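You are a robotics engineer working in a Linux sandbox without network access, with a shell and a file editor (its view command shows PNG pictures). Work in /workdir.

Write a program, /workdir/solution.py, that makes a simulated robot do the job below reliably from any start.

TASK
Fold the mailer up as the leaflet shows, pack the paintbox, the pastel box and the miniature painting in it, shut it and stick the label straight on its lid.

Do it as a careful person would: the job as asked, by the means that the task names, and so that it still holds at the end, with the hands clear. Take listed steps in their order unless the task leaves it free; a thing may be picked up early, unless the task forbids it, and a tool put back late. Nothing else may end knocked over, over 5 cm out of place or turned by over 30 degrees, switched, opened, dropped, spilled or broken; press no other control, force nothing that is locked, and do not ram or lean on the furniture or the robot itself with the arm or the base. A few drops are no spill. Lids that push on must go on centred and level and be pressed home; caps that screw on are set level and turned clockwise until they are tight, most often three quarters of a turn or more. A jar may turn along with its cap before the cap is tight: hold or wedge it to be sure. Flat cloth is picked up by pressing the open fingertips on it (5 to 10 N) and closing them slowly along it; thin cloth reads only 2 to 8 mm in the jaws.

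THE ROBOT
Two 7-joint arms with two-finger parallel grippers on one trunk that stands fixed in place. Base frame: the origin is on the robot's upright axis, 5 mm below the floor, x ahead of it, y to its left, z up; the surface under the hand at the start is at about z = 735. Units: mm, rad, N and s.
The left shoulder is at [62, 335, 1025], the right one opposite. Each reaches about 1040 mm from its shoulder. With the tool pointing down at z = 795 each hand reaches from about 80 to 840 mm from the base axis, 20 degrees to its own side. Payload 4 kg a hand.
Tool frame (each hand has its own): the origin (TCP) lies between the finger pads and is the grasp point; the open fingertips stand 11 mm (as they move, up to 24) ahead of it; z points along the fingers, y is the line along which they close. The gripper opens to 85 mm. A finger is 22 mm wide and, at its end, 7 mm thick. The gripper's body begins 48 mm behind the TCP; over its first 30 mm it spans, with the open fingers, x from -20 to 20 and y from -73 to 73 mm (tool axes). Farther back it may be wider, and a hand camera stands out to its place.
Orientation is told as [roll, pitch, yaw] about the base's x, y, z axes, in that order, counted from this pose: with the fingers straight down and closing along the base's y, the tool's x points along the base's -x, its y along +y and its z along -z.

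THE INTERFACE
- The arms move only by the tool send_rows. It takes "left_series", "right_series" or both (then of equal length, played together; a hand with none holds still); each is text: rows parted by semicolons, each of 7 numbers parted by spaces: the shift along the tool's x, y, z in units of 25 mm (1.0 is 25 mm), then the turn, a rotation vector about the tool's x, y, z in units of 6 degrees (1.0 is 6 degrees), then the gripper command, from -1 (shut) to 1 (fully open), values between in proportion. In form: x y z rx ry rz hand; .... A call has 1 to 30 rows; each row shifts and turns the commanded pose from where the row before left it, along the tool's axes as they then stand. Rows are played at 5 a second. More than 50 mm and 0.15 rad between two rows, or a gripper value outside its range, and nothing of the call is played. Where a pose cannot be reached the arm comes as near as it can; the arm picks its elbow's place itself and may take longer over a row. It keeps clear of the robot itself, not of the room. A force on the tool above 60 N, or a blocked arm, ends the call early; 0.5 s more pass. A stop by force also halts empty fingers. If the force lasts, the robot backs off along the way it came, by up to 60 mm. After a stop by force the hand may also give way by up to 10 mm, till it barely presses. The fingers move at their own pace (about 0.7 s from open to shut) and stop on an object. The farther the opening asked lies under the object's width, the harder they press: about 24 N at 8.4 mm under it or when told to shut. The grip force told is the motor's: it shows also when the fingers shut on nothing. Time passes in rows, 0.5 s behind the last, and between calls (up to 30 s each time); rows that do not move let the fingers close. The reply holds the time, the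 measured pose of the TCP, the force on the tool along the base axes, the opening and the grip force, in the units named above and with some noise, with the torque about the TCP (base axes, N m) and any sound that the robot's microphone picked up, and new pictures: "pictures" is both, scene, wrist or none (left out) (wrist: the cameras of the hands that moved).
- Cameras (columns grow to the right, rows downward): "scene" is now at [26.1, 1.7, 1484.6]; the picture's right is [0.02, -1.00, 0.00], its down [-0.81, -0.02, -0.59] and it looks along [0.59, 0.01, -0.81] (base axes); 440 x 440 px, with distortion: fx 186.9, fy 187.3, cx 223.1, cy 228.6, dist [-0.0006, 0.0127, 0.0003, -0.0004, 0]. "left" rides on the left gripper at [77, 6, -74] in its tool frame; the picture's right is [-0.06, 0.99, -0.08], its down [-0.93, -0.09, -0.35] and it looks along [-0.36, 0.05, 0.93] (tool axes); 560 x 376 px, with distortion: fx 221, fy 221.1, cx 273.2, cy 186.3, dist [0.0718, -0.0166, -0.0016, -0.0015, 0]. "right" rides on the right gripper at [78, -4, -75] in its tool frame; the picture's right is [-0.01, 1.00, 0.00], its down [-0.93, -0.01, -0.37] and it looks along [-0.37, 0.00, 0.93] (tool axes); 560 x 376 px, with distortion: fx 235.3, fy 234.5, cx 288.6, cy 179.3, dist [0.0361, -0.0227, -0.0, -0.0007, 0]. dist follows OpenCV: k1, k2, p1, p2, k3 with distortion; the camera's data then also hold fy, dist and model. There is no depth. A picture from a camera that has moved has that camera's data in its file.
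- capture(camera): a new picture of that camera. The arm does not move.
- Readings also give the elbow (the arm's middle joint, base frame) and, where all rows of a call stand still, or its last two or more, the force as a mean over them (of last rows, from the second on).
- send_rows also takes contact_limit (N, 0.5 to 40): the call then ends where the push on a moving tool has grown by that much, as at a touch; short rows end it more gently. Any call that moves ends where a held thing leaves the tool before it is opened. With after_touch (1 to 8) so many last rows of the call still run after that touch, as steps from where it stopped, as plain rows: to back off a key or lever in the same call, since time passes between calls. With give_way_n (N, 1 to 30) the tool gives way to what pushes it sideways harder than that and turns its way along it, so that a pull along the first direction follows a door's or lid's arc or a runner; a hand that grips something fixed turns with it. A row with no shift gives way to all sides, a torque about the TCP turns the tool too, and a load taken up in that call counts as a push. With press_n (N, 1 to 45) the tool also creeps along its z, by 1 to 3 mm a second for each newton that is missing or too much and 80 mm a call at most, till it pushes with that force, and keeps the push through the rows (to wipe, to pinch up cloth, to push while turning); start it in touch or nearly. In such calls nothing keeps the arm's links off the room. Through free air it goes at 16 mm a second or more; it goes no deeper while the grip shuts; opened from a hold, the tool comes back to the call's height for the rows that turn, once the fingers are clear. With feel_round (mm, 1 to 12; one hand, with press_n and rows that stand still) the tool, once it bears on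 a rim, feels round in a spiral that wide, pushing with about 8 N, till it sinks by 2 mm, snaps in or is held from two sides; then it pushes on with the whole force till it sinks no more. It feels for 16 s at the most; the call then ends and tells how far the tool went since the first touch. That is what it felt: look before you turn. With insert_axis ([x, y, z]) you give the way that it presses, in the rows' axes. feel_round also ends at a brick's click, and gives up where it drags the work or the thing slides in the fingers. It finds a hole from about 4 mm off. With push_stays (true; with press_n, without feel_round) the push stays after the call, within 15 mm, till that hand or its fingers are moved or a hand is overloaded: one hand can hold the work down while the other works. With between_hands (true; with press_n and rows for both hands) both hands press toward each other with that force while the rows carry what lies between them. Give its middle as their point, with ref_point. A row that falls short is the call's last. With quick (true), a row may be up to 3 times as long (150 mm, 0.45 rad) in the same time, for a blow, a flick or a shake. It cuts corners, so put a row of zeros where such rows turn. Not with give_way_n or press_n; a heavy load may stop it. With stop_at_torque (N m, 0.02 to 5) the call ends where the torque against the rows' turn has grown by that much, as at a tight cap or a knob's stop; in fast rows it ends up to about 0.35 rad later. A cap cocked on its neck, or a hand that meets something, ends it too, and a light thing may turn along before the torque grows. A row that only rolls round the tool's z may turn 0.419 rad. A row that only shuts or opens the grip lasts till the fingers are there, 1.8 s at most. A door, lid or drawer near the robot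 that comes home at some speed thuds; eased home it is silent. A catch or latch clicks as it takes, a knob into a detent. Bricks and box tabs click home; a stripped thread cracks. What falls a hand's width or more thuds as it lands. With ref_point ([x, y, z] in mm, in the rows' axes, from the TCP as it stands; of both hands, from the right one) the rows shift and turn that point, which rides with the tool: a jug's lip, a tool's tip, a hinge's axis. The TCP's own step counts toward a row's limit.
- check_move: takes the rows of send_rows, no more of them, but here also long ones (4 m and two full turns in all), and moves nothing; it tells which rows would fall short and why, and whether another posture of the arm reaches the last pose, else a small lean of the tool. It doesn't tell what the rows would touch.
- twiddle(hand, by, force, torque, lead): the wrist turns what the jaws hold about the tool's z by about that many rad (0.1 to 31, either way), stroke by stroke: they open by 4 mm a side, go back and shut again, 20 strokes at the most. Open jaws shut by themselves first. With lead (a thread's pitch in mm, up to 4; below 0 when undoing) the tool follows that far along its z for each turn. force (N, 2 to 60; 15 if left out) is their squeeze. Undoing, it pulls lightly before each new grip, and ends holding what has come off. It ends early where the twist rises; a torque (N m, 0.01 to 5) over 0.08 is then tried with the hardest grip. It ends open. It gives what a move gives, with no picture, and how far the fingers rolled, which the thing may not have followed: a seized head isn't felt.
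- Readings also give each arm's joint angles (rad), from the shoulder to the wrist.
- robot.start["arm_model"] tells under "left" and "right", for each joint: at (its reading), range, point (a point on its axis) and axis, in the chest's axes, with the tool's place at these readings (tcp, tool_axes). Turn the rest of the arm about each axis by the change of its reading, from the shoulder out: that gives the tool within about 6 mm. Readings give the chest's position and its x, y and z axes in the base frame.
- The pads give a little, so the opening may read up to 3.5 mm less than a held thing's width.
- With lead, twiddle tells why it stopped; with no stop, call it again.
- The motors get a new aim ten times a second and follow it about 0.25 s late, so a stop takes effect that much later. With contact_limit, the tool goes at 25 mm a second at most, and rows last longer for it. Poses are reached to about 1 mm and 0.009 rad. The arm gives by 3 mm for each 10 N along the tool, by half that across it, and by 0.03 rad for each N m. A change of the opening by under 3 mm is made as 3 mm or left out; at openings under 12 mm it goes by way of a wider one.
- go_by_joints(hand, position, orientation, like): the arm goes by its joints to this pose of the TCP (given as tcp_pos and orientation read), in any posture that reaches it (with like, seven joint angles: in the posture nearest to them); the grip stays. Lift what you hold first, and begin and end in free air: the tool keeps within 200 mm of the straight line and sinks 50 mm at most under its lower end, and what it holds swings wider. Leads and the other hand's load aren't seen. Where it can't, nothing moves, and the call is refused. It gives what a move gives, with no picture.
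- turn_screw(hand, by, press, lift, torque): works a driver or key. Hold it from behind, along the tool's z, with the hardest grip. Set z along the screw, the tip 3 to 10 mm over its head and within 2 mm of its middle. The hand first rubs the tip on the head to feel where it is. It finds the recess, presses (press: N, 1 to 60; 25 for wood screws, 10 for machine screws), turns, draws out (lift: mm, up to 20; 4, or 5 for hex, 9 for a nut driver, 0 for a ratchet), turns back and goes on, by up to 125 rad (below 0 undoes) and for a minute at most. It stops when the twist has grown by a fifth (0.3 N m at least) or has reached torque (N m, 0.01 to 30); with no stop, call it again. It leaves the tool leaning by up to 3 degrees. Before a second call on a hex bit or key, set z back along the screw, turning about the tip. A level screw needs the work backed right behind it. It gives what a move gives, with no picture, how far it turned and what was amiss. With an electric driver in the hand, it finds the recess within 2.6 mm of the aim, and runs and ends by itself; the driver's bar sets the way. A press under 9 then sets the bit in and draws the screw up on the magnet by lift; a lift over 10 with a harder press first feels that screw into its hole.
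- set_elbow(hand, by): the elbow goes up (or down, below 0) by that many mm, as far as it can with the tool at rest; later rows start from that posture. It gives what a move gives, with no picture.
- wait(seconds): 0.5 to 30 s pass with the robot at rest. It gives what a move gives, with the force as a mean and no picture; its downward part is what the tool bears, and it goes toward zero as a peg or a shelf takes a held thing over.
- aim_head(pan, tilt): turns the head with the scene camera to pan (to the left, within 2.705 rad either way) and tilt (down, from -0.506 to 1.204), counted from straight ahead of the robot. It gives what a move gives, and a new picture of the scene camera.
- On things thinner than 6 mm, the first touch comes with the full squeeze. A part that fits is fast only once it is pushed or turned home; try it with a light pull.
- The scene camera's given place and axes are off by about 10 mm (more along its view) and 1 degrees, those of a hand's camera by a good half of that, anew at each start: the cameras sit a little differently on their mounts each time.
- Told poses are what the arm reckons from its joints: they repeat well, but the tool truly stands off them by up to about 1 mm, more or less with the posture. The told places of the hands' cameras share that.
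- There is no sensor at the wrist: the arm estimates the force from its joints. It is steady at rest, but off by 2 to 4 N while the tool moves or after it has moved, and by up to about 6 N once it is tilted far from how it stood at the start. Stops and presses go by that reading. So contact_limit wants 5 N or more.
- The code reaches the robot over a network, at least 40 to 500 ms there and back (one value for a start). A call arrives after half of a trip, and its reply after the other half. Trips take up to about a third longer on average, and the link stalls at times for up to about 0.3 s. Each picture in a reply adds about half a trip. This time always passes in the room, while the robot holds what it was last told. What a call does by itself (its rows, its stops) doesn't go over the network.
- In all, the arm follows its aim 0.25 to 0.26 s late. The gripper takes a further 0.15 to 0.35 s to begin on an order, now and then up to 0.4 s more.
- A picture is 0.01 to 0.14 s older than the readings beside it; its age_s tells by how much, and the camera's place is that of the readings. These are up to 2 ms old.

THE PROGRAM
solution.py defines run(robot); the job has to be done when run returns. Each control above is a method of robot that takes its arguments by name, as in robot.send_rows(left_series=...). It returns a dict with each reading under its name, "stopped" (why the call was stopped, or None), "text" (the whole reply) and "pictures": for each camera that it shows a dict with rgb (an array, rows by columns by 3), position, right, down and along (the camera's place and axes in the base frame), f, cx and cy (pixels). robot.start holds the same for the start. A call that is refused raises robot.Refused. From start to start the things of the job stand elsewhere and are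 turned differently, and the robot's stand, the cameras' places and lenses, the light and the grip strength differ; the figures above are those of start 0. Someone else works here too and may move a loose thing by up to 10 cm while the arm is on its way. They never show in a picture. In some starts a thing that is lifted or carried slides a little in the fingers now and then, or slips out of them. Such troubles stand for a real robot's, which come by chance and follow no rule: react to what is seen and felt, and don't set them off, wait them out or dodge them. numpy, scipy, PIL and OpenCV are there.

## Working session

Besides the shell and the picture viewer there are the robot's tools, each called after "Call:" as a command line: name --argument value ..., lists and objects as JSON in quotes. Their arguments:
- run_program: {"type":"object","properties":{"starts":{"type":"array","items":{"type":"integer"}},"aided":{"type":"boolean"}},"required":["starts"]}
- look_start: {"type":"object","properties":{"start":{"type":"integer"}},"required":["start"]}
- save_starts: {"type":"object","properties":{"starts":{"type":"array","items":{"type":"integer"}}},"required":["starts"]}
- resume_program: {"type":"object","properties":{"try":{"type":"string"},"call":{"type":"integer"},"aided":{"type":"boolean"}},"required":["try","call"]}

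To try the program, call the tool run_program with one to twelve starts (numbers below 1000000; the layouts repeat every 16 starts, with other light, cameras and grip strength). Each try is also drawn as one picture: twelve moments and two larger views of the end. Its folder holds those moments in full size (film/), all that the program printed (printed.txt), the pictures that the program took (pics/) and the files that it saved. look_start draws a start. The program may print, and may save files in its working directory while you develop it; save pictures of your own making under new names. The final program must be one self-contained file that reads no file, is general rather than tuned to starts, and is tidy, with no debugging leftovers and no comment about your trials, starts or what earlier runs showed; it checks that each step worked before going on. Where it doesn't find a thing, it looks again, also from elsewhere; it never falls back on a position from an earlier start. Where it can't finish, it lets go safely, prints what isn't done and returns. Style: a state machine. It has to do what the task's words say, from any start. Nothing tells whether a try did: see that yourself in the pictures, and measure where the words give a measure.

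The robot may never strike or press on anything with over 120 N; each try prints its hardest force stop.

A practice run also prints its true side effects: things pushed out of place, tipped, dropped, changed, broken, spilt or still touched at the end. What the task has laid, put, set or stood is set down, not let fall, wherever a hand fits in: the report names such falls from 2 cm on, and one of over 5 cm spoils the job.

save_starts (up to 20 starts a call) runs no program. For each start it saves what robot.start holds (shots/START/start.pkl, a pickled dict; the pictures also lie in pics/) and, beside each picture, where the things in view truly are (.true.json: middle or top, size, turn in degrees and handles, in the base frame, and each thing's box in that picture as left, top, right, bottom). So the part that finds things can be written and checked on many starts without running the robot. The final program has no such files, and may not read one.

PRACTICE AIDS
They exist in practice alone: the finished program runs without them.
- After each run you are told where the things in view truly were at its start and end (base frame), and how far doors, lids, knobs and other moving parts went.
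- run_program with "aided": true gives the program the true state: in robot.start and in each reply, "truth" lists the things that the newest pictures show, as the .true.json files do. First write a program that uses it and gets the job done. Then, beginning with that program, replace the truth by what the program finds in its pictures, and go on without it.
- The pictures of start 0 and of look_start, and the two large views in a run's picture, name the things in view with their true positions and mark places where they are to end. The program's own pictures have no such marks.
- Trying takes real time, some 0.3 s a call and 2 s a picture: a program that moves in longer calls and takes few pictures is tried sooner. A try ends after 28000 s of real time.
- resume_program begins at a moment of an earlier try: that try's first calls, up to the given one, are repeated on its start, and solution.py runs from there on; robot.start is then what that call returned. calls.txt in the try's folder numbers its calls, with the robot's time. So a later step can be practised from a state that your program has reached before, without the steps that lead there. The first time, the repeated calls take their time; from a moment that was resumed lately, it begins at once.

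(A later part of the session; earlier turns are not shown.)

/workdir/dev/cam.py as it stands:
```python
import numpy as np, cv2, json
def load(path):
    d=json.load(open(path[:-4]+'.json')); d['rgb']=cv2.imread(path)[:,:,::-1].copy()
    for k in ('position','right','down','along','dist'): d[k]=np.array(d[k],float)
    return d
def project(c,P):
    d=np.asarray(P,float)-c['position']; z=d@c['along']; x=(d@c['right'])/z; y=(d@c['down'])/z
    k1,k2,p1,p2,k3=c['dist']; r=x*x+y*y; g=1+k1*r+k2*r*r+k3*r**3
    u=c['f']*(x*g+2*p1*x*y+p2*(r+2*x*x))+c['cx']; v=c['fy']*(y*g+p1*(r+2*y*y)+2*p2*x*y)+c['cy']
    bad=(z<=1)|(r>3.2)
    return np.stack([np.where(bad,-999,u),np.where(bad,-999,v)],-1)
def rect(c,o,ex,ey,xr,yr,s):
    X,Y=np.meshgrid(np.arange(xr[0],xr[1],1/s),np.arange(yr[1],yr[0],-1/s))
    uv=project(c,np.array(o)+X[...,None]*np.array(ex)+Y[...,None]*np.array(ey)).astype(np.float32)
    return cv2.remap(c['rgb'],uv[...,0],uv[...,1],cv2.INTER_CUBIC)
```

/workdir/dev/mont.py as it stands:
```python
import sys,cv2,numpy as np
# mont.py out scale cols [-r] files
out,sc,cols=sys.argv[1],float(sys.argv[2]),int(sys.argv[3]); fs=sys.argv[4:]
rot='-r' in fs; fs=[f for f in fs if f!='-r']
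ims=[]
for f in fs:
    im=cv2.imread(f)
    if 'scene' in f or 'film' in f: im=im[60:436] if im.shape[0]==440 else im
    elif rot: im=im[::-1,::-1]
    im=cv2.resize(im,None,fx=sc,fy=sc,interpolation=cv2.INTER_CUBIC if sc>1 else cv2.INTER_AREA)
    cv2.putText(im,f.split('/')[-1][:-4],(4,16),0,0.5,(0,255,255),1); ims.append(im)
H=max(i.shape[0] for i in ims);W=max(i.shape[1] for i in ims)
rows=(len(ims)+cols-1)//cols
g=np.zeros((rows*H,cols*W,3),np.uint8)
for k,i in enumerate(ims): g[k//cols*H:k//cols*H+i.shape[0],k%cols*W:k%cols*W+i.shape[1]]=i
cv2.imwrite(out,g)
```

```bash
cd /workdir; grep -v -e chest -e head -e '^left_' -e elbow runs/003_start13/printed.txt | cut -c1-700; ls runs/003_start13/pics/*left.png; python3 dev/mont.py pics/a.png 1.4 2 $(ls runs/003_start13/pics/*left.png | tail -4)
```

```text
l 5.1 [449.0, 200.1, 1001.2] [-1.575, 0.0, -0.377] [1.2, -0.3, 0.2] 85.2 None
above 31.0 [419.7, -349.0, 769.4] [-0.005, 0.004, 0.005] [-0.8, -0.2, 1.0] 0.0 None
zero 32.2 [419.9, -349.3, 769.8] [-0.005, 0.0, 0.003] [-0.8, -0.2, 1.0] 0.0 None
zero 33.4 [419.9, -349.3, 769.8] [-0.005, 0.002, 0.003] [-0.8, -0.2, 1.1] 0.0 None
zero 34.6 [419.9, -349.3, 769.8] [-0.005, 0.002, 0.003] [-0.8, -0.2, 1.0] 0.0 None
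stopped stopped in row 15 (right hand): the force on the tool changed by as much as was asked; the commanded pose now lies on the row's line, as far along as the tool got
touch 38.4 [420.2, -349.5, 751.8] [-0.005, 0.002, 0.003] [-0.3, -0.9, 1.5] 0.0 stopped in row 15 (right hand): the force on the tool changed by as much as was asked; the commanded pose now lies on the row's line, as far along as the tool got
t: 38.4
right_tcp_pos: [420.2, -349.5, 751.8]
right_orientation: [-0.005, 0.002, 0.003]
right_force: [-0.3, -0.9, 1.5]
right_wrist_torque: [0.02, 0.11, 0.06]
right_opening: 0.0
right_gripper_force: 26.4
right_joint angles: [-0.84, 1.412, -1.508, 2.119, 1.468, 1.44, 1.878]
right joints allow a turn about the tool's z of: [6.283, -1.222]
stopped in row 15 (right hand): the force on the tool changed by as much as was asked; the commanded pose now lies on the row's line, as far along as the tool got
zero 39.6 [420.4, -349.6, 751.8] [-0.005, 0.0, 0.003] [0.1, -0.9, 1.1] 0.0 None
zero 40.8 [420.4, -349.6, 751.8] [-0.005, 0.0, 0.003] [0.2, -0.9, 1.1] 0.0 None
dn1 42.2 [420.4, -349.6, 751.8] [-0.005, 0.0, 0.003] [-0.3, -1.0, 3.5] 0.0 None
dn1 43.6 [420.4, -349.6, 751.7] [-0.005, 0.0, 0.003] [-0.8, -1.1, 5.9] 0.0 None
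dn1 45.0 [420.4, -349.6, 751.7] [-0.005, 0.0, 0.003] [-1.3, -1.2, 8.3] 0.0 None
dn1 46.4 [420.4, -349.6, 751.7] [-0.005, 0.0, 0.003] [-1.7, -1.3, 10.6] 0.0 None
dn1 47.8 [420.4, -349.6, 751.7] [-0.005, 0.0, 0.003] [-2.2, -1.4, 13.0] 0.0 None
wait 51.6 [420.4, -349.6, 751.7] [-0.005, 0.0, 0.003] [-2.2, -1.4, 13.0] 0.0 None
leftmoved 52.6 [420.4, -349.6, 751.7] [-0.005, 0.0, 0.003] [-2.1, -1.4, 12.7] 0.0 None
zero 53.8 [420.4, -349.6, 751.7] [-0.005, 0.0, 0.003] [-2.1, -1.3, 12.9] 0.0 None
zero 55.0 [420.4, -349.6, 751.7] [-0.005, 0.0, 0.003] [-2.2, -1.3, 13.0] 0.0 None
up1 56.4 [420.4, -349.6, 751.7] [-0.005, 0.0, 0.003] [-1.8, -1.3, 10.6] 0.0 None
up1 58.0 [420.4, -349.6, 751.7] [-0.005, 0.0, 0.003] [-1.2, -1.2, 8.3] 0.0 None
up1 59.4 [420.4, -349.6, 751.7] [-0.005, 0.0, 0.003] [-0.8, -1.1, 5.8] 0.0 None
up1 60.8 [420.4, -349.6, 751.8] [-0.005, 0.0, 0.003] [-0.3, -1.0, 3.6] 0.0 None
up1 62.2 [420.4, -349.6, 751.8] [-0.005, 0.0, 0.003] [0.2, -0.7, 1.0] 0.0 None
up1 63.6 [420.5, -349.6, 752.8] [-0.005, 0.0, 0.003] [0.1, -0.9, 0.5] 0.0 None
up1 65.0 [420.7, -349.4, 753.7] [-0.005, 0.0, 0.003] [-0.4, -1.0, 0.6] 0.0 None
up1 66.4 [420.5, -349.5, 754.8] [-0.005, 0.0, 0.003] [-0.3, -0.9, 0.5] 0.0 None
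press 69.2 [420.5, -349.5, 751.7] [-0.005, 0.0, 0.003] [-2.0, -1.4, 10.9] 0.0 None
t: 69.2
right_tcp_pos: [420.5, -349.5, 751.7]
right_orientation: [-0.005, 0.0, 0.003]
right_force: [-2.0, -1.4, 10.9]
right_mean force: [-1.93, -1.58, 11.0]
right_still pressing with: 12
right_wrist_torque: [-0.08, -0.01, 0.01]
right_opening: 0.0
right_gripper_force: 26.7
right_joint angles: [-0.84, 1.407, -1.501, 2.119, 1.468, 1.431, 1.88]
right joints allow a turn about the tool's z of: [6.283, -1.047]
leftmoved 70.2 [420.5, -349.5, 751.7] [-0.005, 0.0, 0.003] [-2.1, -1.5, 12.4] 0.0 None
wait 74.0 [420.5, -349.5, 751.7] [-0.005, 0.0, 0.003] [-1.7, -1.3, 10.3] 0.0 None
up25 75.2 [420.1, -348.9, 771.9] [-0.005, 0.0, 0.003] [-1.5, -0.2, 0.9] 0.0 None
{'stopped': None, 'text': 'right hand would fall short: row 2 (row 2: joint 7 at its end (1 is at the shoulder); short by 395.0 mm and 0.0 rad; no clear posture reaches the last pose from here)', 'right hand would fall short': 'row 2 (row 2: joint 7 at its end (1 is at the shoulder); short by 395.0 mm and 0.0 rad; no clear posture reaches the last pose from here)', 'truth': [{'name': 'mailer', 'centre': [481.0, -44.0, 729.0], 'size': [196.0, 115.0, 3.0], 'yaw': -90.0, 'tilt': 0, 'foot_top_z': [728.0, 731.0]}, {'name': 'paintbox', 'centre': [386.0, 335.0, 735.0], 'size': [115.0, 48.0, 15.0], 'yaw': 157.0, 'tilt': 0, 'foot_top_z': [728.0, 743.0]}, {'name': 'mailer inside', 'top': [485.0, -44.0
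runs/003_start13/pics/000_left.png
runs/003_start13/pics/004_left.png
runs/003_start13/pics/006_left.png
runs/003_start13/pics/010_left.png
runs/003_start13/pics/014_left.png
```

View /workdir/pics/a.png

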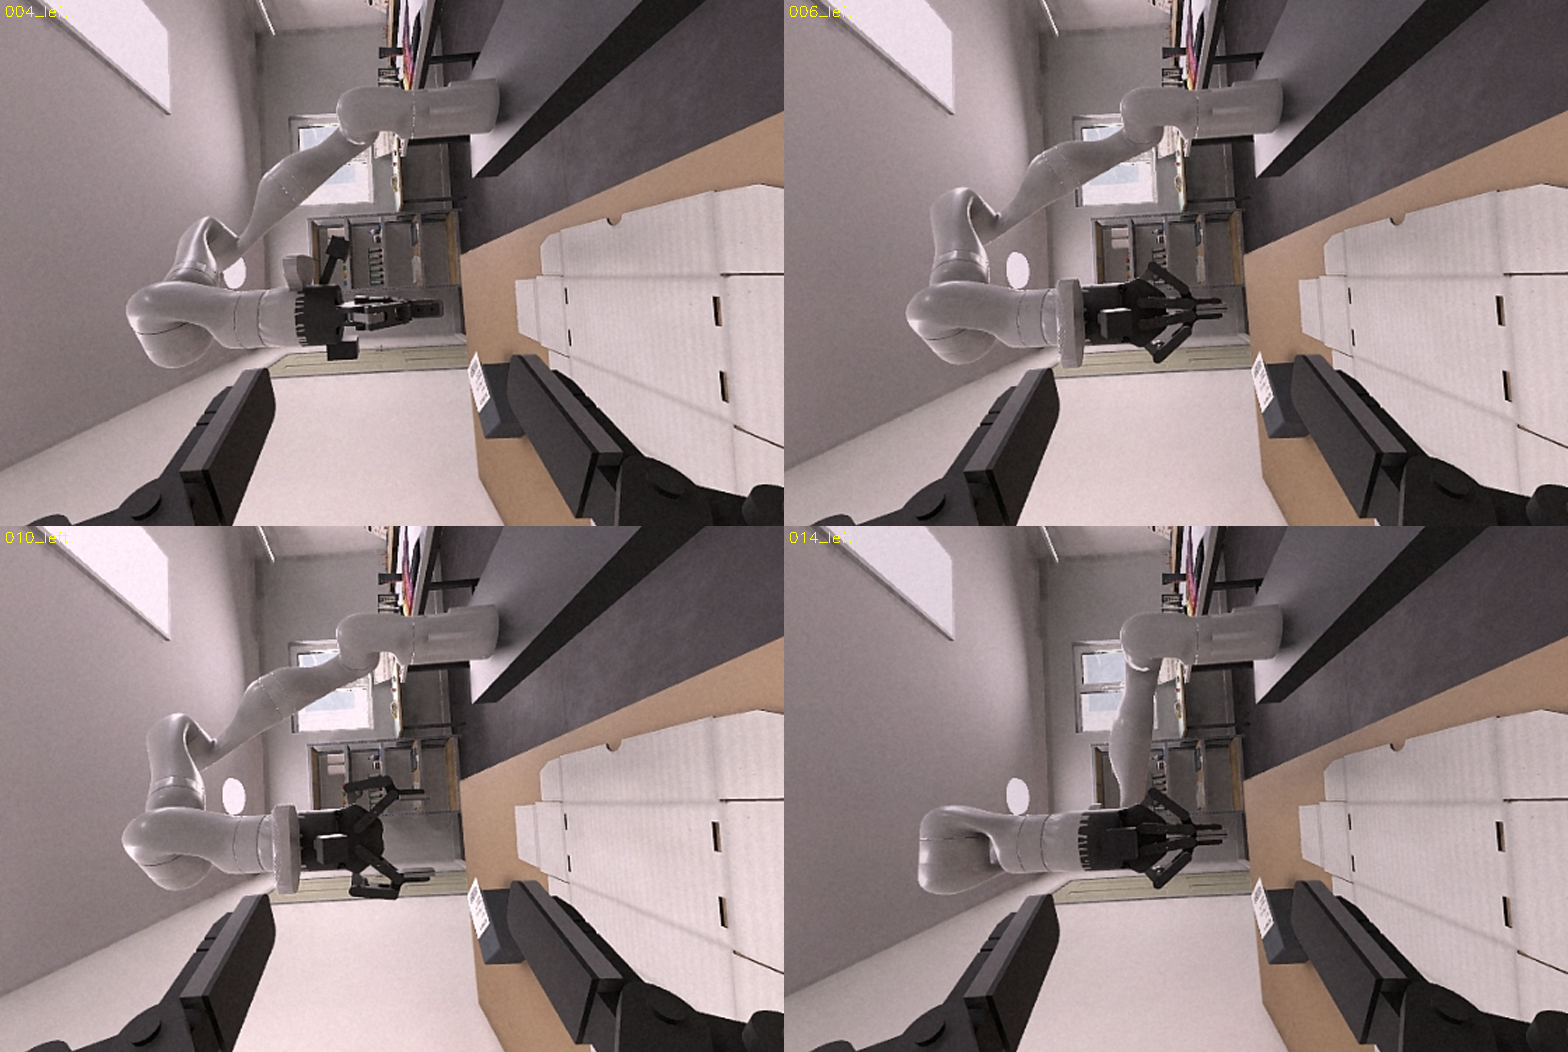

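```bash
cd /workdir && cat > t3.py <<'E'
import sys; sys.path.insert(0,'dev')
from cam import *
ims=[]
for f in ['004','006','010']:
    c=load(f'runs/003_start13/pics/{f}_left.png')
    s=2.4
    im=rect(c,[450,-60,950],[-1,0,0],[0,0,1],(-110,110),(-40,380),s)
    im=(255*(im/255.)**0.55).astype(np.uint8)
    for x in range(-100,110,20):
        cv2.line(im,(int((x+110)*s),0),(int((x+110)*s),im.shape[0]),(0,0,255) if x%100==0 else (150,150,255),1); cv2.putText(im,str(x),(int((x+110)*s),12),0,0.4,(255,255,0))
    for y in range(-40,380,20):
        cv2.line(im,(0,int((380-y)*s)),(im.shape[1],int((380-y)*s)),(0,0,255) if y%100==0 else (150,150,255),1); cv2.putText(im,str(y),(0,int((380-y)*s)),0,0.4,(255,255,0))
    ims.append(im)
cv2.imwrite('pics/a.png',np.hstack(ims)[:,:,::-1])
E
python3 t3.py
```

```text
(no output)
```

View /workdir/pics/a.png

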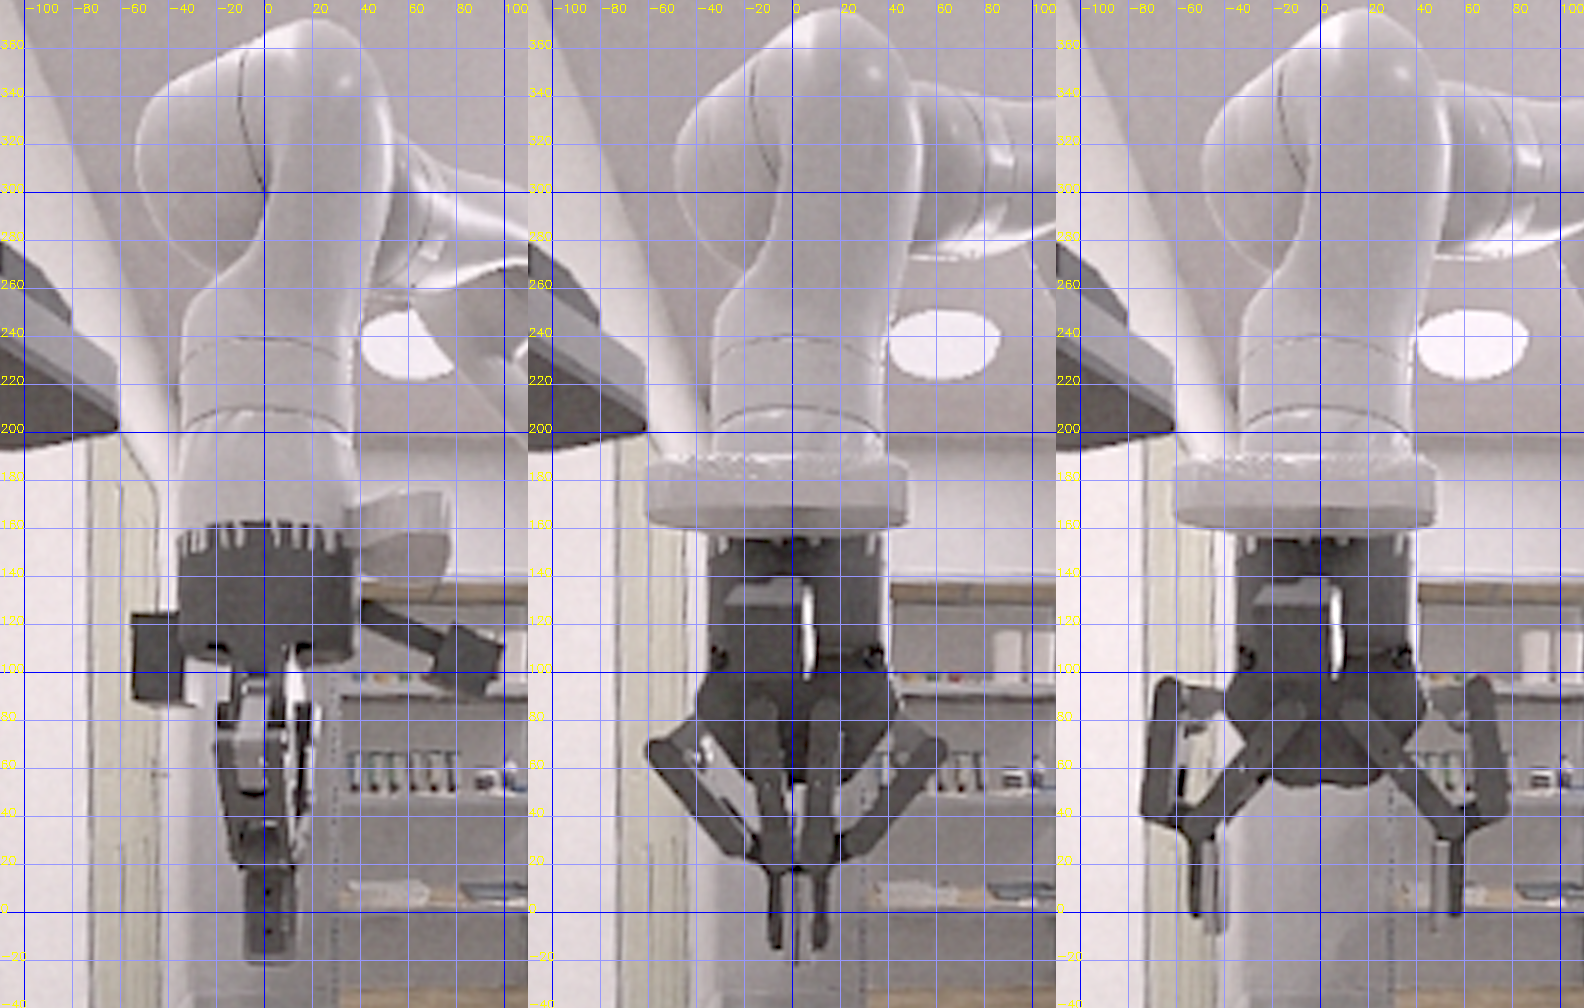

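```bash
cd /workdir
cat > dev/lib1.py <<'E'
import numpy as np, cv2, pickle, json, time
from scipy.spatial.transform import Rotation as Rot
np.set_printoptions(precision=1,suppress=True,linewidth=200)
R0 = np.diag([-1., 1., -1.])
rad=np.radians
def sind(a): return np.sin(np.radians(a))
def cosd(a): return np.cos(np.radians(a))
def ori2R(o): return Rot.from_euler('xyz', o).as_matrix() @ R0
def R2ori(R): return Rot.from_matrix(R @ R0.T).as_euler('xyz')
def V(*a): return np.array(a,float)
def unit(v): v=np.asarray(v,float); return v/np.linalg.norm(v)
def rot(axis,deg): return Rot.from_rotvec(unit(axis)*np.radians(deg)).as_matrix()
X,Y,Z=np.eye(3)
def frame(z, x):
    z=unit(z); x=np.asarray(x,float); x=unit(x-z*(x@z)); return np.column_stack([x,np.cross(z,x),z])
def tipz(g): return np.sqrt(57.5**2-(g/2-5.7)**2)-33.2
LOG=open('log.txt','w')
def log(*a): print(*a,file=LOG,flush=True)
class Bot:
    """poses in the work frame (s.o, s.W); pose=(tcp,R,g)"""
    def __init__(s, robot):
        s.r=robot; s.last=robot.start; s.o=np.zeros(3); s.W=np.eye(3); s.cmd={}; s.th={}; s.ncall=0
        if 'left_tcp_pos' not in s.last: s.last=robot.wait(seconds=0.5)
        for h in ('left','right'): s.cmd[h]=(np.array(s.last[h+'_tcp_pos'],float), ori2R(s.last[h+'_orientation']), min(85,s.last[h+'_opening']))
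        s.note(robot.start)
    def note(s,r):
        s.new={t['name']:t for t in r.get('truth',[])}; s.th.update(s.new)
    def truthframe(s):
        m=s.th['mailer']; s.o=V(m['centre'][0],m['centre'][1],s.o[2] or m['foot_top_z'][0]); s.W=rot(Z,m['yaw'])
    def at(s,h): p,R,g=s.cmd[h]; return s.W.T@(p-s.o), s.W.T@R, g
    def meas(s,h): return s.W.T@(np.array(s.last[h+'_tcp_pos'])-s.o), s.W.T@ori2R(s.last[h+'_orientation'])
    def tip(s,h): p,R=s.meas(h); return p+R[:,2]*tipz(s.last[h+'_opening'])
    def force(s,h): return s.W.T@np.array(s.last.get(h+'_mean force',s.last[h+'_force']))
    def go(s,left=None,right=None,step=45,rstep=0.14,settle=0,**kw):
        ways={h:(w if isinstance(w,list) else [w]) for h,w in (('left',left),('right',right)) if w is not None}
        K=max(len(w) for w in ways.values()); seq={h:[s.cmd[h]] for h in ways}
        for k in range(K):
            tg={}
            for h,w in ways.items():
                p,R,g=w[min(k,len(w)-1)]; a=seq[h][-1]
                tg[h]=(a[0] if p is None else s.o+s.W@np.asarray(p,float), a[1] if R is None else s.W@R, a[2] if g is None else g)
            rv={h:Rot.from_matrix(seq[h][-1][1].T@tg[h][1]).as_rotvec() for h in ways}
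            n=int(max(max(1,np.ceil(np.linalg.norm(tg[h][0]-seq[h][-1][0])/step),np.ceil(np.linalg.norm(rv[h])/rstep)) for h in ways))
            for h in ways:
                a=seq[h][-1]
                for i in range(1,n+1): seq[h].append((a[0]+(tg[h][0]-a[0])*i/n, a[1]@Rot.from_rotvec(rv[h]*i/n).as_matrix(), a[2]+(tg[h][2]-a[2])*i/n))
        for h in ways: seq[h]+= [seq[h][-1]]*settle
        N=len(next(iter(seq.values())))-1
        for k in range(0,N,30):
            arg={}
            for h in ways:
                q=seq[h][k:k+31]
                arg[h+'_series']=';'.join(' '.join('%.6f'%v for v in (*(a[1].T@(b[0]-a[0])/25),*(Rot.from_matrix(a[1].T@b[1]).as_rotvec()/rad(6)),np.clip(b[2]/42.5-1,-1,1))) for a,b in zip(q,q[1:]))
            s.last=s.r.send_rows(**arg,**kw); s.note(s.last); s.ncall+=1
            for h in ways: s.cmd[h]=seq[h][min(k+30,N)]
            extra=[l for l in s.last['text'].split('\n') if not l.startswith(('t:','left_','right_','chest','head')) and 'joints allow' not in l]
            if extra: log('   #',s.ncall,extra)
            if s.last['stopped']:
                for h in ways:
                    m=np.array(s.last[h+'_tcp_pos']); q=seq[h][k:k+31]; best=None
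                    for a,b in zip(q,q[1:]):
                        d=b[0]-a[0]; t=np.clip((m-a[0])@d/max(d@d,1e-9),0,1); c=a[0]+t*d; e=np.linalg.norm(c-m)
                        if best is None or e<best[0]: best=(e,c,a[1]@Rot.from_rotvec(Rot.from_matrix(a[1].T@b[1]).as_rotvec()*t).as_matrix(),b[2])
                    s.cmd[h]=best[1:] if 'lies on the row' in s.last['stopped'] else (m,ori2R(s.last[h+'_orientation']),best[3])
                return False
        return True
    def do(s,h,w,**kw): return s.go(**{h:w},**kw)
    def by(s,h,d,g=None,**kw): return s.do(h,(s.at(h)[0]+d,None,g),**kw)
    def snap(s,cam):
        r=s.r.capture(camera=cam); s.note(r); s.ncall+=1; return r['pictures'][cam]
    def show(s,tag,h=None,cam=None):
        if cam: s.snap(cam)
        t='%s #%d t%.0f'%(tag,s.ncall,s.last['t'])
        for k in ([h] if h else ['left','right']): t+=' %s tip%s err%s F%s g%.1f'%(k[0],s.tip(k),s.meas(k)[0]-s.at(k)[0],s.force(k),s.last[k+'_opening'])
        if cam:
            t+='\n     '+' '.join('%s=%.0f'%(''.join(w[0] for w in n.split()[1:]).upper(),v['now']) for n,v in sorted(s.new.items()) if 'now' in v)
            if 'mailer' in s.new: m=s.new['mailer']; t+=' | %s %s %s'%(s.W.T@(m['centre']-s.o),m['yaw'],m['tilt'])
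        log(t)
def T(tip,R,g,off=(0,0,0)):
    """pose with the fingertip point (plus tool-frame offset) at tip"""
    return (np.asarray(tip,float)-R@(V(0,0,tipz(g))+off),R,g)
E
cat dev/lib1.py > solution.py; cat >> solution.py <<'E'
def run(robot):
    b=Bot(robot); b.truthframe()
    Rd=frame(-Z,-Y)
    Rl=rot(Y,-35)@Rd
    b.go(left=T([-50,25,60],Rl,0),right=T([45,-150,60],Rd,0))
    b.go(left=T([-50,25,15],Rl,0),right=T([45,-150,10],Rd,0))
    b.do('right',T([45,-150,-6],Rd,0),step=2,contact_limit=5); b.show('touch','right')
    b.o[2]+=b.tip('right')[2]
    b.do('left',T([-50,25,-5],Rl,0),step=2,contact_limit=5); b.by('left',V(0,0,-4),settle=2); b.show('hold','left')
    b.do('right',T([45,-150,0.6],Rd,0),settle=2); b.show('low','right','right')
    for y in (-131,-129,-128,-127,-126):
        b.do('right',T([45,y,0.6],Rd,0,(-11,0,0)),step=3,settle=2); b.show('y%d'%y,'right')
    L=68.7
    def edge(a,L=L): return V(45,-57.5-L*cosd(a),0.6+L*sind(a))
    for a in (5,10,20,30,45):
        b.do('right',[T(edge(q),Rd,0,(-11,0,0)) for q in (a-4,a)],step=3,settle=2); b.show('a%d'%a,'right','right' if a in(10,45) else None); log(b.new.get('mailer front wall',{}).get('now'))
    b.by('right',V(0,-40,0)); b.show('rel','right','right')
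    for a in (90,120):
        b.do('right',[T([45,-140,45],Rd,0,(-11,0,0)),T([45,-140,2],Rd,0,(-11,0,0))])
        b.do('right',[T(edge(q,55)+V(0,-1.5,0),Rd,0,(-11,0,0)) for q in [2]+list(range(10,61,10))],step=6,settle=2); b.show('a60','right','right')
        b.do('right',[T(edge(q,55)+V(0,-1.5,0),Rd,0,(-11,0,0)) for q in list(range(70,a+1,10))],step=6,settle=2); b.show('a%d'%a,'right','right')
        b.do('right',T([45,-140,45],Rd,0,(-11,0,0)),step=15,settle=2); b.show('rel','right','right')
        robot.wait(seconds=10); b.show('rel+10','right','right')
E
```

```text
(no output)
```

Call:
run_program --starts '[13]' --aided true

```text
start 13: the program ran to its end; ended at 81 s after 39 calls; force stops 0; side effects: art box is still touched; picture: runs/004_start13/film.png
truly, at the start (base frame, mm): mailer middle [481.0, -44.0, 729.0], turned -90.0 degrees; paintbox middle [386.0, 335.0, 735.0], turned 157.0 degrees; mailer inside top [485.0, -44.0, 731.0], turned -90.0 degrees; pastel box middle [543.0, 290.0, 736.0], turned 163.0 degrees; miniature painting middle [665.0, 156.0, 735.0], turned -76.0 degrees; label middle [646.0, -337.0, 803.0], turned -49.0 degrees; leaflet middle [825.0, 358.0, 860.0], turned -90.0 degrees; mailer right wall top middle [481.0, -215.0, 729.0], turned to 0.0 degrees (shut 90.0, open 0.0); mailer right outer wall middle [481.0, -177.0, 729.0], turned to -0.0 degrees (shut 90.0, open 0.0); mailer right inner wall middle [481.0, -253.0, 729.0], turned to 0.0 degrees (shut 90.0, open 0.0); mailer right back ear middle [572.0, -164.0, 729.0], turned to 0.0 degrees (shut 90.0, open 0.0); mailer right front ear middle [390.0, -164.0, 729.0], turned to -0.0 degrees (shut 90.0, open 0.0); label feeder middle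 [673.0, -314.0, 765.0], turned -49.0 degrees; mailer left inner wall middle [481.0, 166.0, 729.0], turned to 0.0 degrees (shut 90.0, open 0.0); mailer right lid wing middle [664.0, -156.0, 729.0], turned to 0.0 degrees (shut 90.0, open 0.0); mailer back wall middle [574.0, -43.0, 729.0], turned to -0.0 degrees (shut 90.0, open 0.0)
truly, at the end (base frame, mm): mailer middle [490.0, -44.0, 729.0], turned -87.0 degrees; paintbox middle [386.0, 335.0, 735.0], turned 157.0 degrees; mailer inside top [494.0, -44.0, 731.0], turned -87.0 degrees; pastel box middle [543.0, 290.0, 736.0], turned 163.0 degrees; miniature painting middle [665.0, 156.0, 735.0], turned -76.0 degrees; label middle [646.0, -337.0, 803.0], turned -49.0 degrees; mailer left outer wall middle [483.0, 90.0, 729.0], turned to 0.0 degrees (shut 90.0, open 0.0); mailer left back ear middle [575.0, 81.0, 729.0], turned to 0.0 degrees (shut 90.0, open 0.0); mailer back wall middle [583.0, -39.0, 729.0], turned to -0.0 degrees (shut 90.0, open 0.0); mailer front wall middle [398.0, -49.0, 730.0], turned to 0.9 degrees (shut 90.0, open 0.0); mailer left wall top middle [481.0, 128.0, 729.0], turned to -0.0 degrees (shut 90.0, open 0.0); mailer left front ear middle [393.0, 72.0, 730.0], turned to -0.0 degrees (shut 90.0, open 0.0); mailer right front ear middle [406.0, -169.0, 730.0], turned to 0.0 degrees (shut 90.0, open 0.0); mailer left inner wall middle [479.0, 166.0, 729.0], turned to -0.0 degrees (shut 90.0, open 0.0); mailer left lid wing middle [667.0, 79.0, 729.0], turned to 0.0 degrees (shut 90.0, open 0.0); mailer lid middle [673.0, -34.0, 729.0], turned to 0.0 degrees (shut 90.0, open 0.0)
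truly, parts that move: mailer right wall top turns from 90 (shut) to 0 (open) degrees: 0 at the start, 0 to 0 on the way, 0 at the end; mailer right outer wall turns from 90 (shut) to 0 (open) degrees: -0 at the start, -0 to -0 on the way, -0 at the end; mailer right inner wall turns from 90 (shut) to 0 (open) degrees: 0 at the start, 0 to 0 on the way, 0 at the end; mailer right back ear turns from 90 (shut) to 0 (open) degrees: 0 at the start, 0 to 0 on the way, 0 at the end; mailer right front ear turns from 90 (shut) to 0 (open) degrees: -0 at the start, -0 to -0 on the way, 0 at the end; mailer left inner wall turns from 90 (shut) to 0 (open) degrees: 0 at the start, 0 to 0 on the way, -0 at the end; mailer right lid wing turns from 90 (shut) to 0 (open) degrees: 0 at the start, 0 to 0 on the way, 0 at the end; mailer back wall turns from 90 (shut) to 0 (open) degrees: -0 at the start, -0 to -0 on the way, -0 at the end
```

```bash
cd /workdir; cat $(ls -d runs/* | tail -1)/log.txt
```

```text
   # 3 ["stopped in row 7 (right hand): the force on the tool changed by as much as was asked; the commanded pose now lies on the row's line, as far along as the tool got"]
touch #3 t6 r tip[  44.9 -150.1   -0.1] err[-0.1 -0.1  0. ] F[ 0.5 -1.9  1.8] g0.0
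   # 4 ["stopped in row 9 (left hand): the force on the tool changed by as much as was asked; the commanded pose now lies on the row's line, as far along as the tool got"]
hold #5 t10 l tip[-50.   24.5   4.9] err[-0.1 -0.5  3.4] F[-1.1 -1.4  8.2] g0.0
low #7 t12 r tip[  44.7 -150.1    0. ] err[-0.3 -0.1 -0.6] F[ 0.2 -1.5  1. ] g0.0
     BW=0 FW=0 LBE=0 LFE=0 LIW=-0 LLW=0 LOW=0 LWT=-0 L=-0 RFE=0 | [0.  0.  1.1] -90.0 0
y-131 #8 t14 r tip[  44.4 -142.5    0. ] err[-0.6 -0.5 -0.6] F[ 0.  -1.7  0.2] g0.0
y-129 #9 t15 r tip[  44.8 -139.8    0.3] err[-0.2  0.2 -0.3] F[-0.4 -2.   0.5] g0.0
y-128 #10 t16 r tip[  44.8 -138.9    0.7] err[-0.2  0.1  0.1] F[-0.7 -2.2  0.5] g0.0
y-127 #11 t18 r tip[  44.6 -138.2    0.6] err[-0.4 -0.2 -0. ] F[-0.8 -2.2  0.5] g0.0
y-126 #12 t19 r tip[  44.7 -137.8    0.6] err[-0.3 -0.7 -0. ] F[-0.4 -3.5  1. ] g0.0
a5 #13 t21 r tip[  45.1 -136.9    6.4] err[ 0.1  0.  -0.2] F[-0.7 -0.8 -0.1] g0.0
1.3
a10 #15 t23 r tip[  44.6 -136.3   12.3] err[-0.4 -0.1 -0.2] F[-0.6 -0.9 -0.3] g0.0
     BW=0 FW=1 LBE=0 LFE=0 LIW=-0 LLW=0 LOW=0 LWT=-0 RFE=0 ROW=-0 | [0.  1.  1.1] -90.0 0
1.3
a20 #16 t26 r tip[  44.9 -133.4   23.4] err[-0.1 -0.3 -0.7] F[-0.6 -1.3  0.1] g0.0
1.3
a30 #17 t28 r tip[  44.5 -128.3   34.5] err[-0.5 -0.3 -0.5] F[ 0.1 -1.8  0.2] g0.0
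1.3
a45 #19 t30 r tip[  45.3 -117.9   49. ] err[ 0.3 -0.8 -0.2] F[ 0.1 -2.7 -0.8] g0.0
     BW=0 FW=1 LBE=0 LFE=0 LIW=-0 LLW=0 LOW=0 LWT=-0 RFE=0 ROW=-0 | [0.  1.  1.1] -90.0 0
1.3
rel #21 t32 r tip[  45.1 -158.    49.1] err[ 0.1 -0.9 -0.1] F[-0.5 -1.5  0.4] g0.0
     BW=0 FW=1 LBE=0 LFE=0 LIW=-0 LLW=0 LOW=0 LWT=-0 L=-0 RFE=0 | [0.  1.  1.1] -90.0 0
a60 #24 t38 r tip[ 44.6 -98.   47.2] err[-0.4 -0.5 -1. ] F[ 0.4 -0.6  0.5] g0.0
     BW=-0 FW=1 LBE=0 LFE=0 LIW=0 LLW=0 LOW=0 LWT=0 RFE=0 ROW=0 | [-1.   9.   1.1] -88.0 0
a90 #26 t41 r tip[ 44.8 -71.1  54.5] err[-0.2 -1.1 -1.1] F[-0.4 -0.3  0. ] g0.0
     BW=-0 FW=1 LBE=0 LFE=0 LIW=0 LLW=0 LOW=-0 LWT=0 RFE=0 ROW=0 | [-1.   9.   1.1] -88.0 0
rel #28 t44 r tip[  44.6 -152.    44.5] err[-0.4 -1.  -0.5] F[ 1.2 -0.4  0.9] g0.0
     BW=-0 FW=1 LBE=0 LFE=0 LIW=-0 LLW=0 LOW=0 LWT=0 L=0 RFE=0 | [-1.   9.   1.1] -88.0 0
rel+10 #29 t44 r tip[  44.6 -152.    44.5] err[-0.4 -1.  -0.5] F[ 1.2 -0.4  0.9] g0.0
     BW=-0 FW=1 LBE=0 LFE=0 LIW=-0 LLW=0 LOW=0 LWT=0 L=0 RFE=0 | [-1.   9.   1.1] -88.0 0
a60 #32 t61 r tip[ 45.4 -98.5  47. ] err[ 0.4 -1.  -1.2] F[-1.2 -1.1  0. ] g0.0
     BW=0 FW=1 LBE=0 LFE=0 LIW=-0 LLW=0 LOW=0 LWT=-0 RFE=0 ROW=-0 | [0.  9.  1.1] -87.0 0
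a120 #34 t65 r tip[ 44.6 -44.1  46.3] err[-0.4 -1.6 -1.9] F[ 0.4 -1.6  0.8] g0.0
     BW=-0 FW=1 LBE=0 LFE=0 LIW=-0 LOW=0 LWT=-0 RFE=0 ROW=-0 RWT=0 | [0.  9.  1.1] -87.0 0
rel #36 t69 r tip[  45.  -152.6   43.4] err[-0.  -1.6 -1.6] F[0.5 0.4 0.7] g0.0
     BW=-0 FW=1 LBE=0 LFE=0 LIW=-0 LLW=0 LOW=0 LWT=-0 L=0 RFE=0 | [0.  9.  1.1] -87.0 0
rel+10 #37 t69 r tip[  45.  -152.6   43.4] err[-0.  -1.6 -1.6] F[0.5 0.4 0.7] g0.0
     BW=-0 FW=1 LBE=0 LFE=-0 LIW=-0 LLW=0 LOW=0 LWT=-0 L=0 RFE=0 | [0.  9.  1.1] -87.0 0
```

```bash
cd /workdir && cat dev/lib1.py > solution.py; cat >> solution.py <<'E'
def run(robot):
    b=Bot(robot); b.truthframe()
    Rd=frame(-Z,-Y)
    Rl=rot(Y,-35)@Rd
    b.go(left=T([-10,25,60],Rl,0),right=T([30,-150,60],Rd,0))
    b.go(left=T([-10,25,15],Rl,0),right=T([30,-150,10],Rd,0))
    b.do('right',T([30,-150,-6],Rd,0),step=2,contact_limit=5); b.show('touch','right')
    b.o[2]+=b.tip('right')[2]
    b.do('left',T([-10,25,-5],Rl,0),step=2,contact_limit=5); b.by('left',V(0,0,-11),settle=2); b.show('hold','left')
    b.do('right',T([30,-150,0.6],Rd,0),settle=2); b.show('low','right')
    for y in (-131,-127,-125,-124):
        b.do('right',T([30,y,0.6],Rd,0,(-11,0,0)),step=3,settle=2); b.show('y%d'%y)
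    L=66
    def edge(a,L=L): return V(30,-57.5-L*cosd(a),0.6+L*sind(a))
    for a in (5,10,20,30,45):
        b.do('right',[T(edge(q),Rd,0,(-11,0,0)) for q in (a-4,a)],step=3,settle=2); b.show('a%d'%a,'right','right')
    b.by('right',V(0,-40,0)); b.show('rel','right','right')
    for a in (90,120):
        b.do('right',[T([30,-140,45],Rd,0,(-11,0,0)),T([30,-140,1],Rd,0,(-11,0,0))])
        b.do('right',[T(edge(q,64-q/6)+V(0,-1.5,0),Rd,0,(-11,0,0)) for q in [0]+list(range(10,61,10))],step=6,settle=2); b.show('a60','right','right')
        b.do('right',[T(edge(q,55)+V(0,-1.5,0),Rd,0,(-11,0,0)) for q in list(range(70,a+1,10))],step=6,settle=2); b.show('a%d'%a,'right','right')
        b.do('right',T([30,-140,45],Rd,0,(-11,0,0)),step=15,settle=2); b.show('rel','right','right')
        robot.wait(seconds=10); b.show('rel+10','right','right')
E
```

```text
(no output)
```

Call:
run_program --starts '[13]' --aided true

```text
start 13: the program ran to its end; ended at 81 s after 40 calls; force stops 0; side effects: art box is still touched; picture: runs/005_start13/film.png
truly, at the start (base frame, mm): mailer middle [481.0, -44.0, 729.0], turned -90.0 degrees; paintbox middle [386.0, 335.0, 735.0], turned 157.0 degrees; mailer inside top [485.0, -44.0, 731.0], turned -90.0 degrees; pastel box middle [543.0, 290.0, 736.0], turned 163.0 degrees; miniature painting middle [665.0, 156.0, 735.0], turned -76.0 degrees; label middle [646.0, -337.0, 803.0], turned -49.0 degrees; leaflet middle [825.0, 358.0, 860.0], turned -90.0 degrees; mailer right wall top middle [481.0, -215.0, 729.0], turned to 0.0 degrees (shut 90.0, open 0.0); mailer right outer wall middle [481.0, -177.0, 729.0], turned to -0.0 degrees (shut 90.0, open 0.0); mailer right inner wall middle [481.0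, -253.0, 729.0], turned to 0.0 degrees (shut 90.0, open 0.0); mailer right back ear middle [572.0, -164.0, 729.0], turned to 0.0 degrees (shut 90.0, open 0.0); mailer right front ear middle [390.0, -164.0, 729.0], turned to -0.0 degrees (shut 90.0, open 0.0); label feeder middle [673.0, -314.0, 765.0], turned -49.0 degrees; mailer left inner wall middle [481.0, 166.0, 729.0], turned to 0.0 degrees (shut 90.0, open 0.0); mailer right lid wing middle [664.0, -156.0, 729.0], turned to 0.0 degrees (shut 90.0, open 0.0); mailer back wall middle [574.0, -43.0, 729.0], turned to -0.0 degrees (shut 90.0, open 0.0)
truly, at the end (base frame, mm): mailer middle [484.0, -44.0, 729.0], turned -89.0 degrees; paintbox middle [386.0, 335.0, 735.0], turned 157.0 degrees; mailer inside top [488.0, -44.0, 731.0], turned -89.0 degrees; pastel box middle [543.0, 290.0, 736.0], turned 163.0 degrees; miniature painting middle [665.0, 156.0, 735.0], turned -76.0 degrees; label middle [646.0, -337.0, 803.0], turned -49.0 degrees; mailer back wall middle [576.0, -43.0, 729.0], turned to 0.0 degrees (shut 90.0, open 0.0); mailer front wall middle [391.0, -45.0, 730.0], turned to 0.6 degrees (shut 90.0, open 0.0); mailer left outer wall middle [482.0, 90.0, 729.0], turned to 0.0 degrees (shut 90.0, open 0.0); mailer left back ear middle [573.0, 78.0, 729.0], turned to 0.0 degrees (shut 90.0, open 0.0); mailer right front ear middle [394.0, -166.0, 730.0], turned to 0.0 degrees (shut 90.0, open 0.0); mailer left wall top middle [481.0, 128.0, 729.0], turned to -0.0 degrees (shut 90.0, open 0.0); mailer left front ear middle [391.0, 75.0, 730.0], turned to 0.0 degrees (shut 90.0, open 0.0); mailer right back ear middle [577.0, -163.0, 729.0], turned to 0.0 degrees (shut 90.0, open 0.0); mailer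 right outer wall middle [486.0, -177.0, 729.0], turned to 0.0 degrees (shut 90.0, open 0.0); mailer lid middle [667.0, -41.0, 729.0], turned to -0.0 degrees (shut 90.0, open 0.0)
truly, parts that move: mailer right wall top turns from 90 (shut) to 0 (open) degrees: 0 at the start, 0 to 0 on the way, 0 at the end; mailer right outer wall turns from 90 (shut) to 0 (open) degrees: -0 at the start, -0 to -0 on the way, 0 at the end; mailer right inner wall turns from 90 (shut) to 0 (open) degrees: 0 at the start, 0 to 0 on the way, 0 at the end; mailer right back ear turns from 90 (shut) to 0 (open) degrees: 0 at the start, 0 to 0 on the way, 0 at the end; mailer right front ear turns from 90 (shut) to 0 (open) degrees: -0 at the start, -0 to -0 on the way, 0 at the end; mailer left inner wall turns from 90 (shut) to 0 (open) degrees: 0 at the start, 0 to 0 on the way, 0 at the end; mailer right lid wing turns from 90 (shut) to 0 (open) degrees: 0 at the start, 0 to 0 on the way, 0 at the end; mailer back wall turns from 90 (shut) to 0 (open) degrees: -0 at the start, -0 to -0 on the way, 0 at the end
```

```bash
cd /workdir; cat $(ls -d runs/* | tail -1)/log.txt
```

```text
   # 3 ["stopped in row 7 (right hand): the force on the tool changed by as much as was asked; the commanded pose now lies on the row's line, as far along as the tool got"]
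touch #3 t8 r tip[  29.9 -150.1   -0.3] err[-0.2 -0.1  0. ] F[-0.2 -1.8  1.1] g0.0
   # 4 ["stopped in row 9 (left hand): the force on the tool changed by as much as was asked; the commanded pose now lies on the row's line, as far along as the tool got"]
hold #5 t12 l tip[-9.7 25.3  4.5] err[0.2 0.4 9.6] F[-0.7 -3.2 18.5] g0.0
low #6 t13 r tip[  29.8 -150.2   -0. ] err[-0.3 -0.2 -0.6] F[-0.2 -1.7  0.8] g0.0
y-131 #7 t15 l tip[-9.7 25.3  4.5] err[0.2 0.4 9.6] F[-0.5 -3.2 18.7] g0.0 r tip[  30.  -142.1    0.7] err[-0.1 -0.1  0.1] F[-1.1 -2.1  0.7] g0.0
y-127 #8 t16 l tip[-9.7 25.3  4.5] err[0.2 0.4 9.6] F[-0.4 -3.  18.5] g0.0 r tip[  29.8 -138.3    0.1] err[-0.3 -0.3 -0.5] F[-1.5 -3.8  1. ] g0.0
y-125 #9 t18 l tip[-9.7 25.8  4.5] err[0.2 0.8 9.6] F[-0.3 -2.5 18.2] g0.0 r tip[  30.  -137.9    0.2] err[-0.1 -1.8 -0.4] F[-1.4 -6.2  1.3] g0.0
y-124 #10 t19 l tip[-9.8 26.5  4.4] err[0.1 1.5 9.5] F[-0.2 -1.5 18.2] g0.0 r tip[  30.5 -137.     0.2] err[ 0.4 -1.9 -0.4] F[-1.2 -7.3  1.4] g0.0
a5 #12 t21 r tip[  29.8 -136.2    5.8] err[-0.3 -1.9 -0.6] F[-0.3 -5.4 -0.8] g0.0
     BW=0 FW=4 LBE=0 LFE=0 LOW=0 LWT=-0 L=-0 RBE=0 RFE=0 ROW=0 | [0.  2.  1.3] -90.0 0
a10 #14 t23 r tip[  29.6 -133.5   11.8] err[-0.5 -0.  -0.3] F[-0.8 -1.  -0.7] g0.0
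     BW=0 FW=1 LBE=0 LFE=0 LOW=0 LWT=-0 L=-0 RBE=0 RFE=0 ROW=0 | [0.  2.  1.3] -90.0 0
a20 #16 t26 r tip[  29.5 -130.5   23.2] err[-0.6  0.   0. ] F[-0.1 -0.9 -0.2] g0.0
     BW=0 FW=1 LBE=0 LFE=0 LOW=0 LWT=-0 L=-0 RBE=0 RFE=0 ROW=0 | [0.  2.  1.3] -90.0 0
a30 #18 t29 r tip[  29.4 -125.8   33.9] err[-0.7 -0.1  0.3] F[-0.5 -0.5  0. ] g0.0
     BW=0 FW=1 LBE=0 LFE=0 LOW=0 LWT=-0 L=-0 RBE=0 RFE=0 ROW=0 | [0.  2.  1.3] -90.0 0
a45 #20 t32 r tip[  29.  -115.3   47.6] err[-1.1 -0.1  0.3] F[ 0.5 -1.2  0.4] g0.0
     BW=0 FW=1 LBE=0 LFE=0 LOW=0 LWT=-0 L=-0 RBE=0 RFE=0 ROW=0 | [0.  2.  1.3] -90.0 0
rel #22 t33 r tip[  29.5 -154.8   47.9] err[-0.6  0.3  0.6] F[ 0.4 -0.2  0.5] g0.0
     BW=0 FW=1 LBE=0 LFE=0 LOW=0 LWT=-0 L=-0 RBE=0 RFE=0 ROW=0 | [0.  2.  1.3] -90.0 0
a60 #25 t39 r tip[ 28.9 -97.1  47.8] err[-1.2 -0.1  0.4] F[ 0.1 -0.8  0.8] g0.0
     BW=0 FW=0 LBE=0 LFE=0 LOW=0 LWT=-0 L=-0 RBE=0 RFE=0 ROW=0 | [0.  2.  1.3] -89.0 0
a90 #27 t42 r tip[ 29.5 -69.5  55.8] err[-0.6  0.5  0.2] F[-0.5 -0.9  0.5] g0.0
     BW=0 FW=0 LBE=0 LFE=0 LOW=0 LWT=-0 L=-0 RBE=0 RFE=0 ROW=-0 | [0.  2.  1.3] -89.0 0
rel #29 t45 r tip[  29.2 -150.7   45.7] err[-0.9  0.3  0.7] F[ 0.2 -0.2  0.1] g0.0
     BW=0 FW=0 LBE=0 LFE=0 LOW=0 LWT=-0 L=-0 RBE=0 RFE=0 ROW=-0 | [0.  2.  1.3] -89.0 0
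rel+10 #30 t45 r tip[  29.2 -150.7   45.7] err[-0.9  0.3  0.7] F[ 0.2 -0.2  0.1] g0.0
     BW=0 FW=0 LBE=0 LFE=0 LOW=0 LWT=-0 L=-0 RBE=0 RFE=0 ROW=0 | [0.  2.  1.3] -89.0 0
a60 #33 t62 r tip[ 29.  -96.3  48. ] err[-1.1  0.7  0.6] F[-0.8 -1.9 -0.2] g0.0
     BW=0 FW=1 LBE=0 LFE=0 LOW=0 LWT=-0 L=-0 RBE=0 RFE=0 ROW=0 | [0.  3.  1.3] -89.0 0
a120 #35 t66 r tip[ 29.1 -41.7  49.2] err[-1.   0.8  1. ] F[-0.3 -1.7  0.7] g0.0
     BW=0 FW=1 LBE=0 LFE=0 LOW=0 LWT=-0 L=-0 RBE=0 RFE=0 ROW=-0 | [0.  3.  1.3] -89.0 0
rel #37 t69 r tip[  29.2 -150.4   45.6] err[-0.9  0.6  0.6] F[ 0.4 -0.8  0.9] g0.0
     BW=0 FW=1 LBE=0 LFE=0 LOW=0 LWT=-0 L=-0 RBE=0 RFE=0 ROW=-0 | [0.  3.  1.3] -89.0 0
rel+10 #38 t69 r tip[  29.2 -150.4   45.6] err[-0.9  0.6  0.6] F[ 0.4 -0.8  0.9] g0.0
     BW=0 FW=1 LBE=0 LFE=0 LOW=0 LWT=-0 L=-0 RBE=0 RFE=0 ROW=0 | [0.  3.  1.3] -89.0 0
```

```bash
cd /workdir && sed -i "s/if extra: log('   #',s.ncall,extra)/extra=[e for e in extra if 'as much as was asked' not in e]\n            if extra: log('   #',s.ncall,extra)/" dev/lib1.py; cat dev/lib1.py > solution.py; cat >> solution.py <<'E'
def run(robot):
    b=Bot(robot); b.truthframe()
    Rd=frame(-Z,-Y)
    P=V(260,-120,0)
    b.do('right',T(P+60*Z,Rd,0))
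    for g,ax,angs in ((0,Y,(0,10,20,30,45,60)),(0,X,(15,30,45)),(50,Y,(0,10,20,30,45))):
      for a in angs:
        R=rot(ax,a)@Rd
        off=V(0,-g/2,0)
        b.do('right',T(P+18*Z,R,g,off),settle=2)
        b.do('right',T(P-6*Z,R,g,off),step=2,contact_limit=5)
        p,Rm=b.meas('right'); q=p+Rm@(V(0,0,tipz(g))+off)
        log(g,ax,a,'inner edge z %.2f'%q[2],b.force('right'),b.last['right_opening'])
        b.by('right',V(0,0,18))
    Rl=rot(Y,-35)@Rd
    b.go(left=T([-10,25,60],Rl,0),right=T([20,-150,60],Rd,0))
    b.go(left=T([-10,25,15],Rl,0),right=T([20,-150,10],Rd,0))
    b.do('right',T([20,-150,-6],Rd,0),step=2,contact_limit=5); b.show('touch','right')
    b.o[2]+=b.tip('right')[2]
    b.do('left',T([-10,25,-5],Rl,0),step=2,contact_limit=5); b.by('left',V(0,0,-17),settle=2); b.show('hold','left')
    b.do('right',T([20,-150,0],Rd,0),settle=2); b.show('low','right')
    for y in (-131,-125,-121,-118):
        b.do('right',T([20,y,-0.5],Rd,0,(-11,0,0)),step=3,settle=2); b.show('y%d'%y)
    L=60
    def edge(a,L=L): return V(20,-57.5-L*cosd(a),-0.5+L*sind(a))
    for a in (5,10,20,30,45):
        b.do('right',[T(edge(q),Rd,0,(-11,0,0)) for q in (a-2,a)],step=5,settle=0); b.show('a%d'%a,'right','right' if a>10 else None)
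    b.by('right',V(0,-40,0)); b.show('rel','right','right')
E
```

```text
(no output)
```

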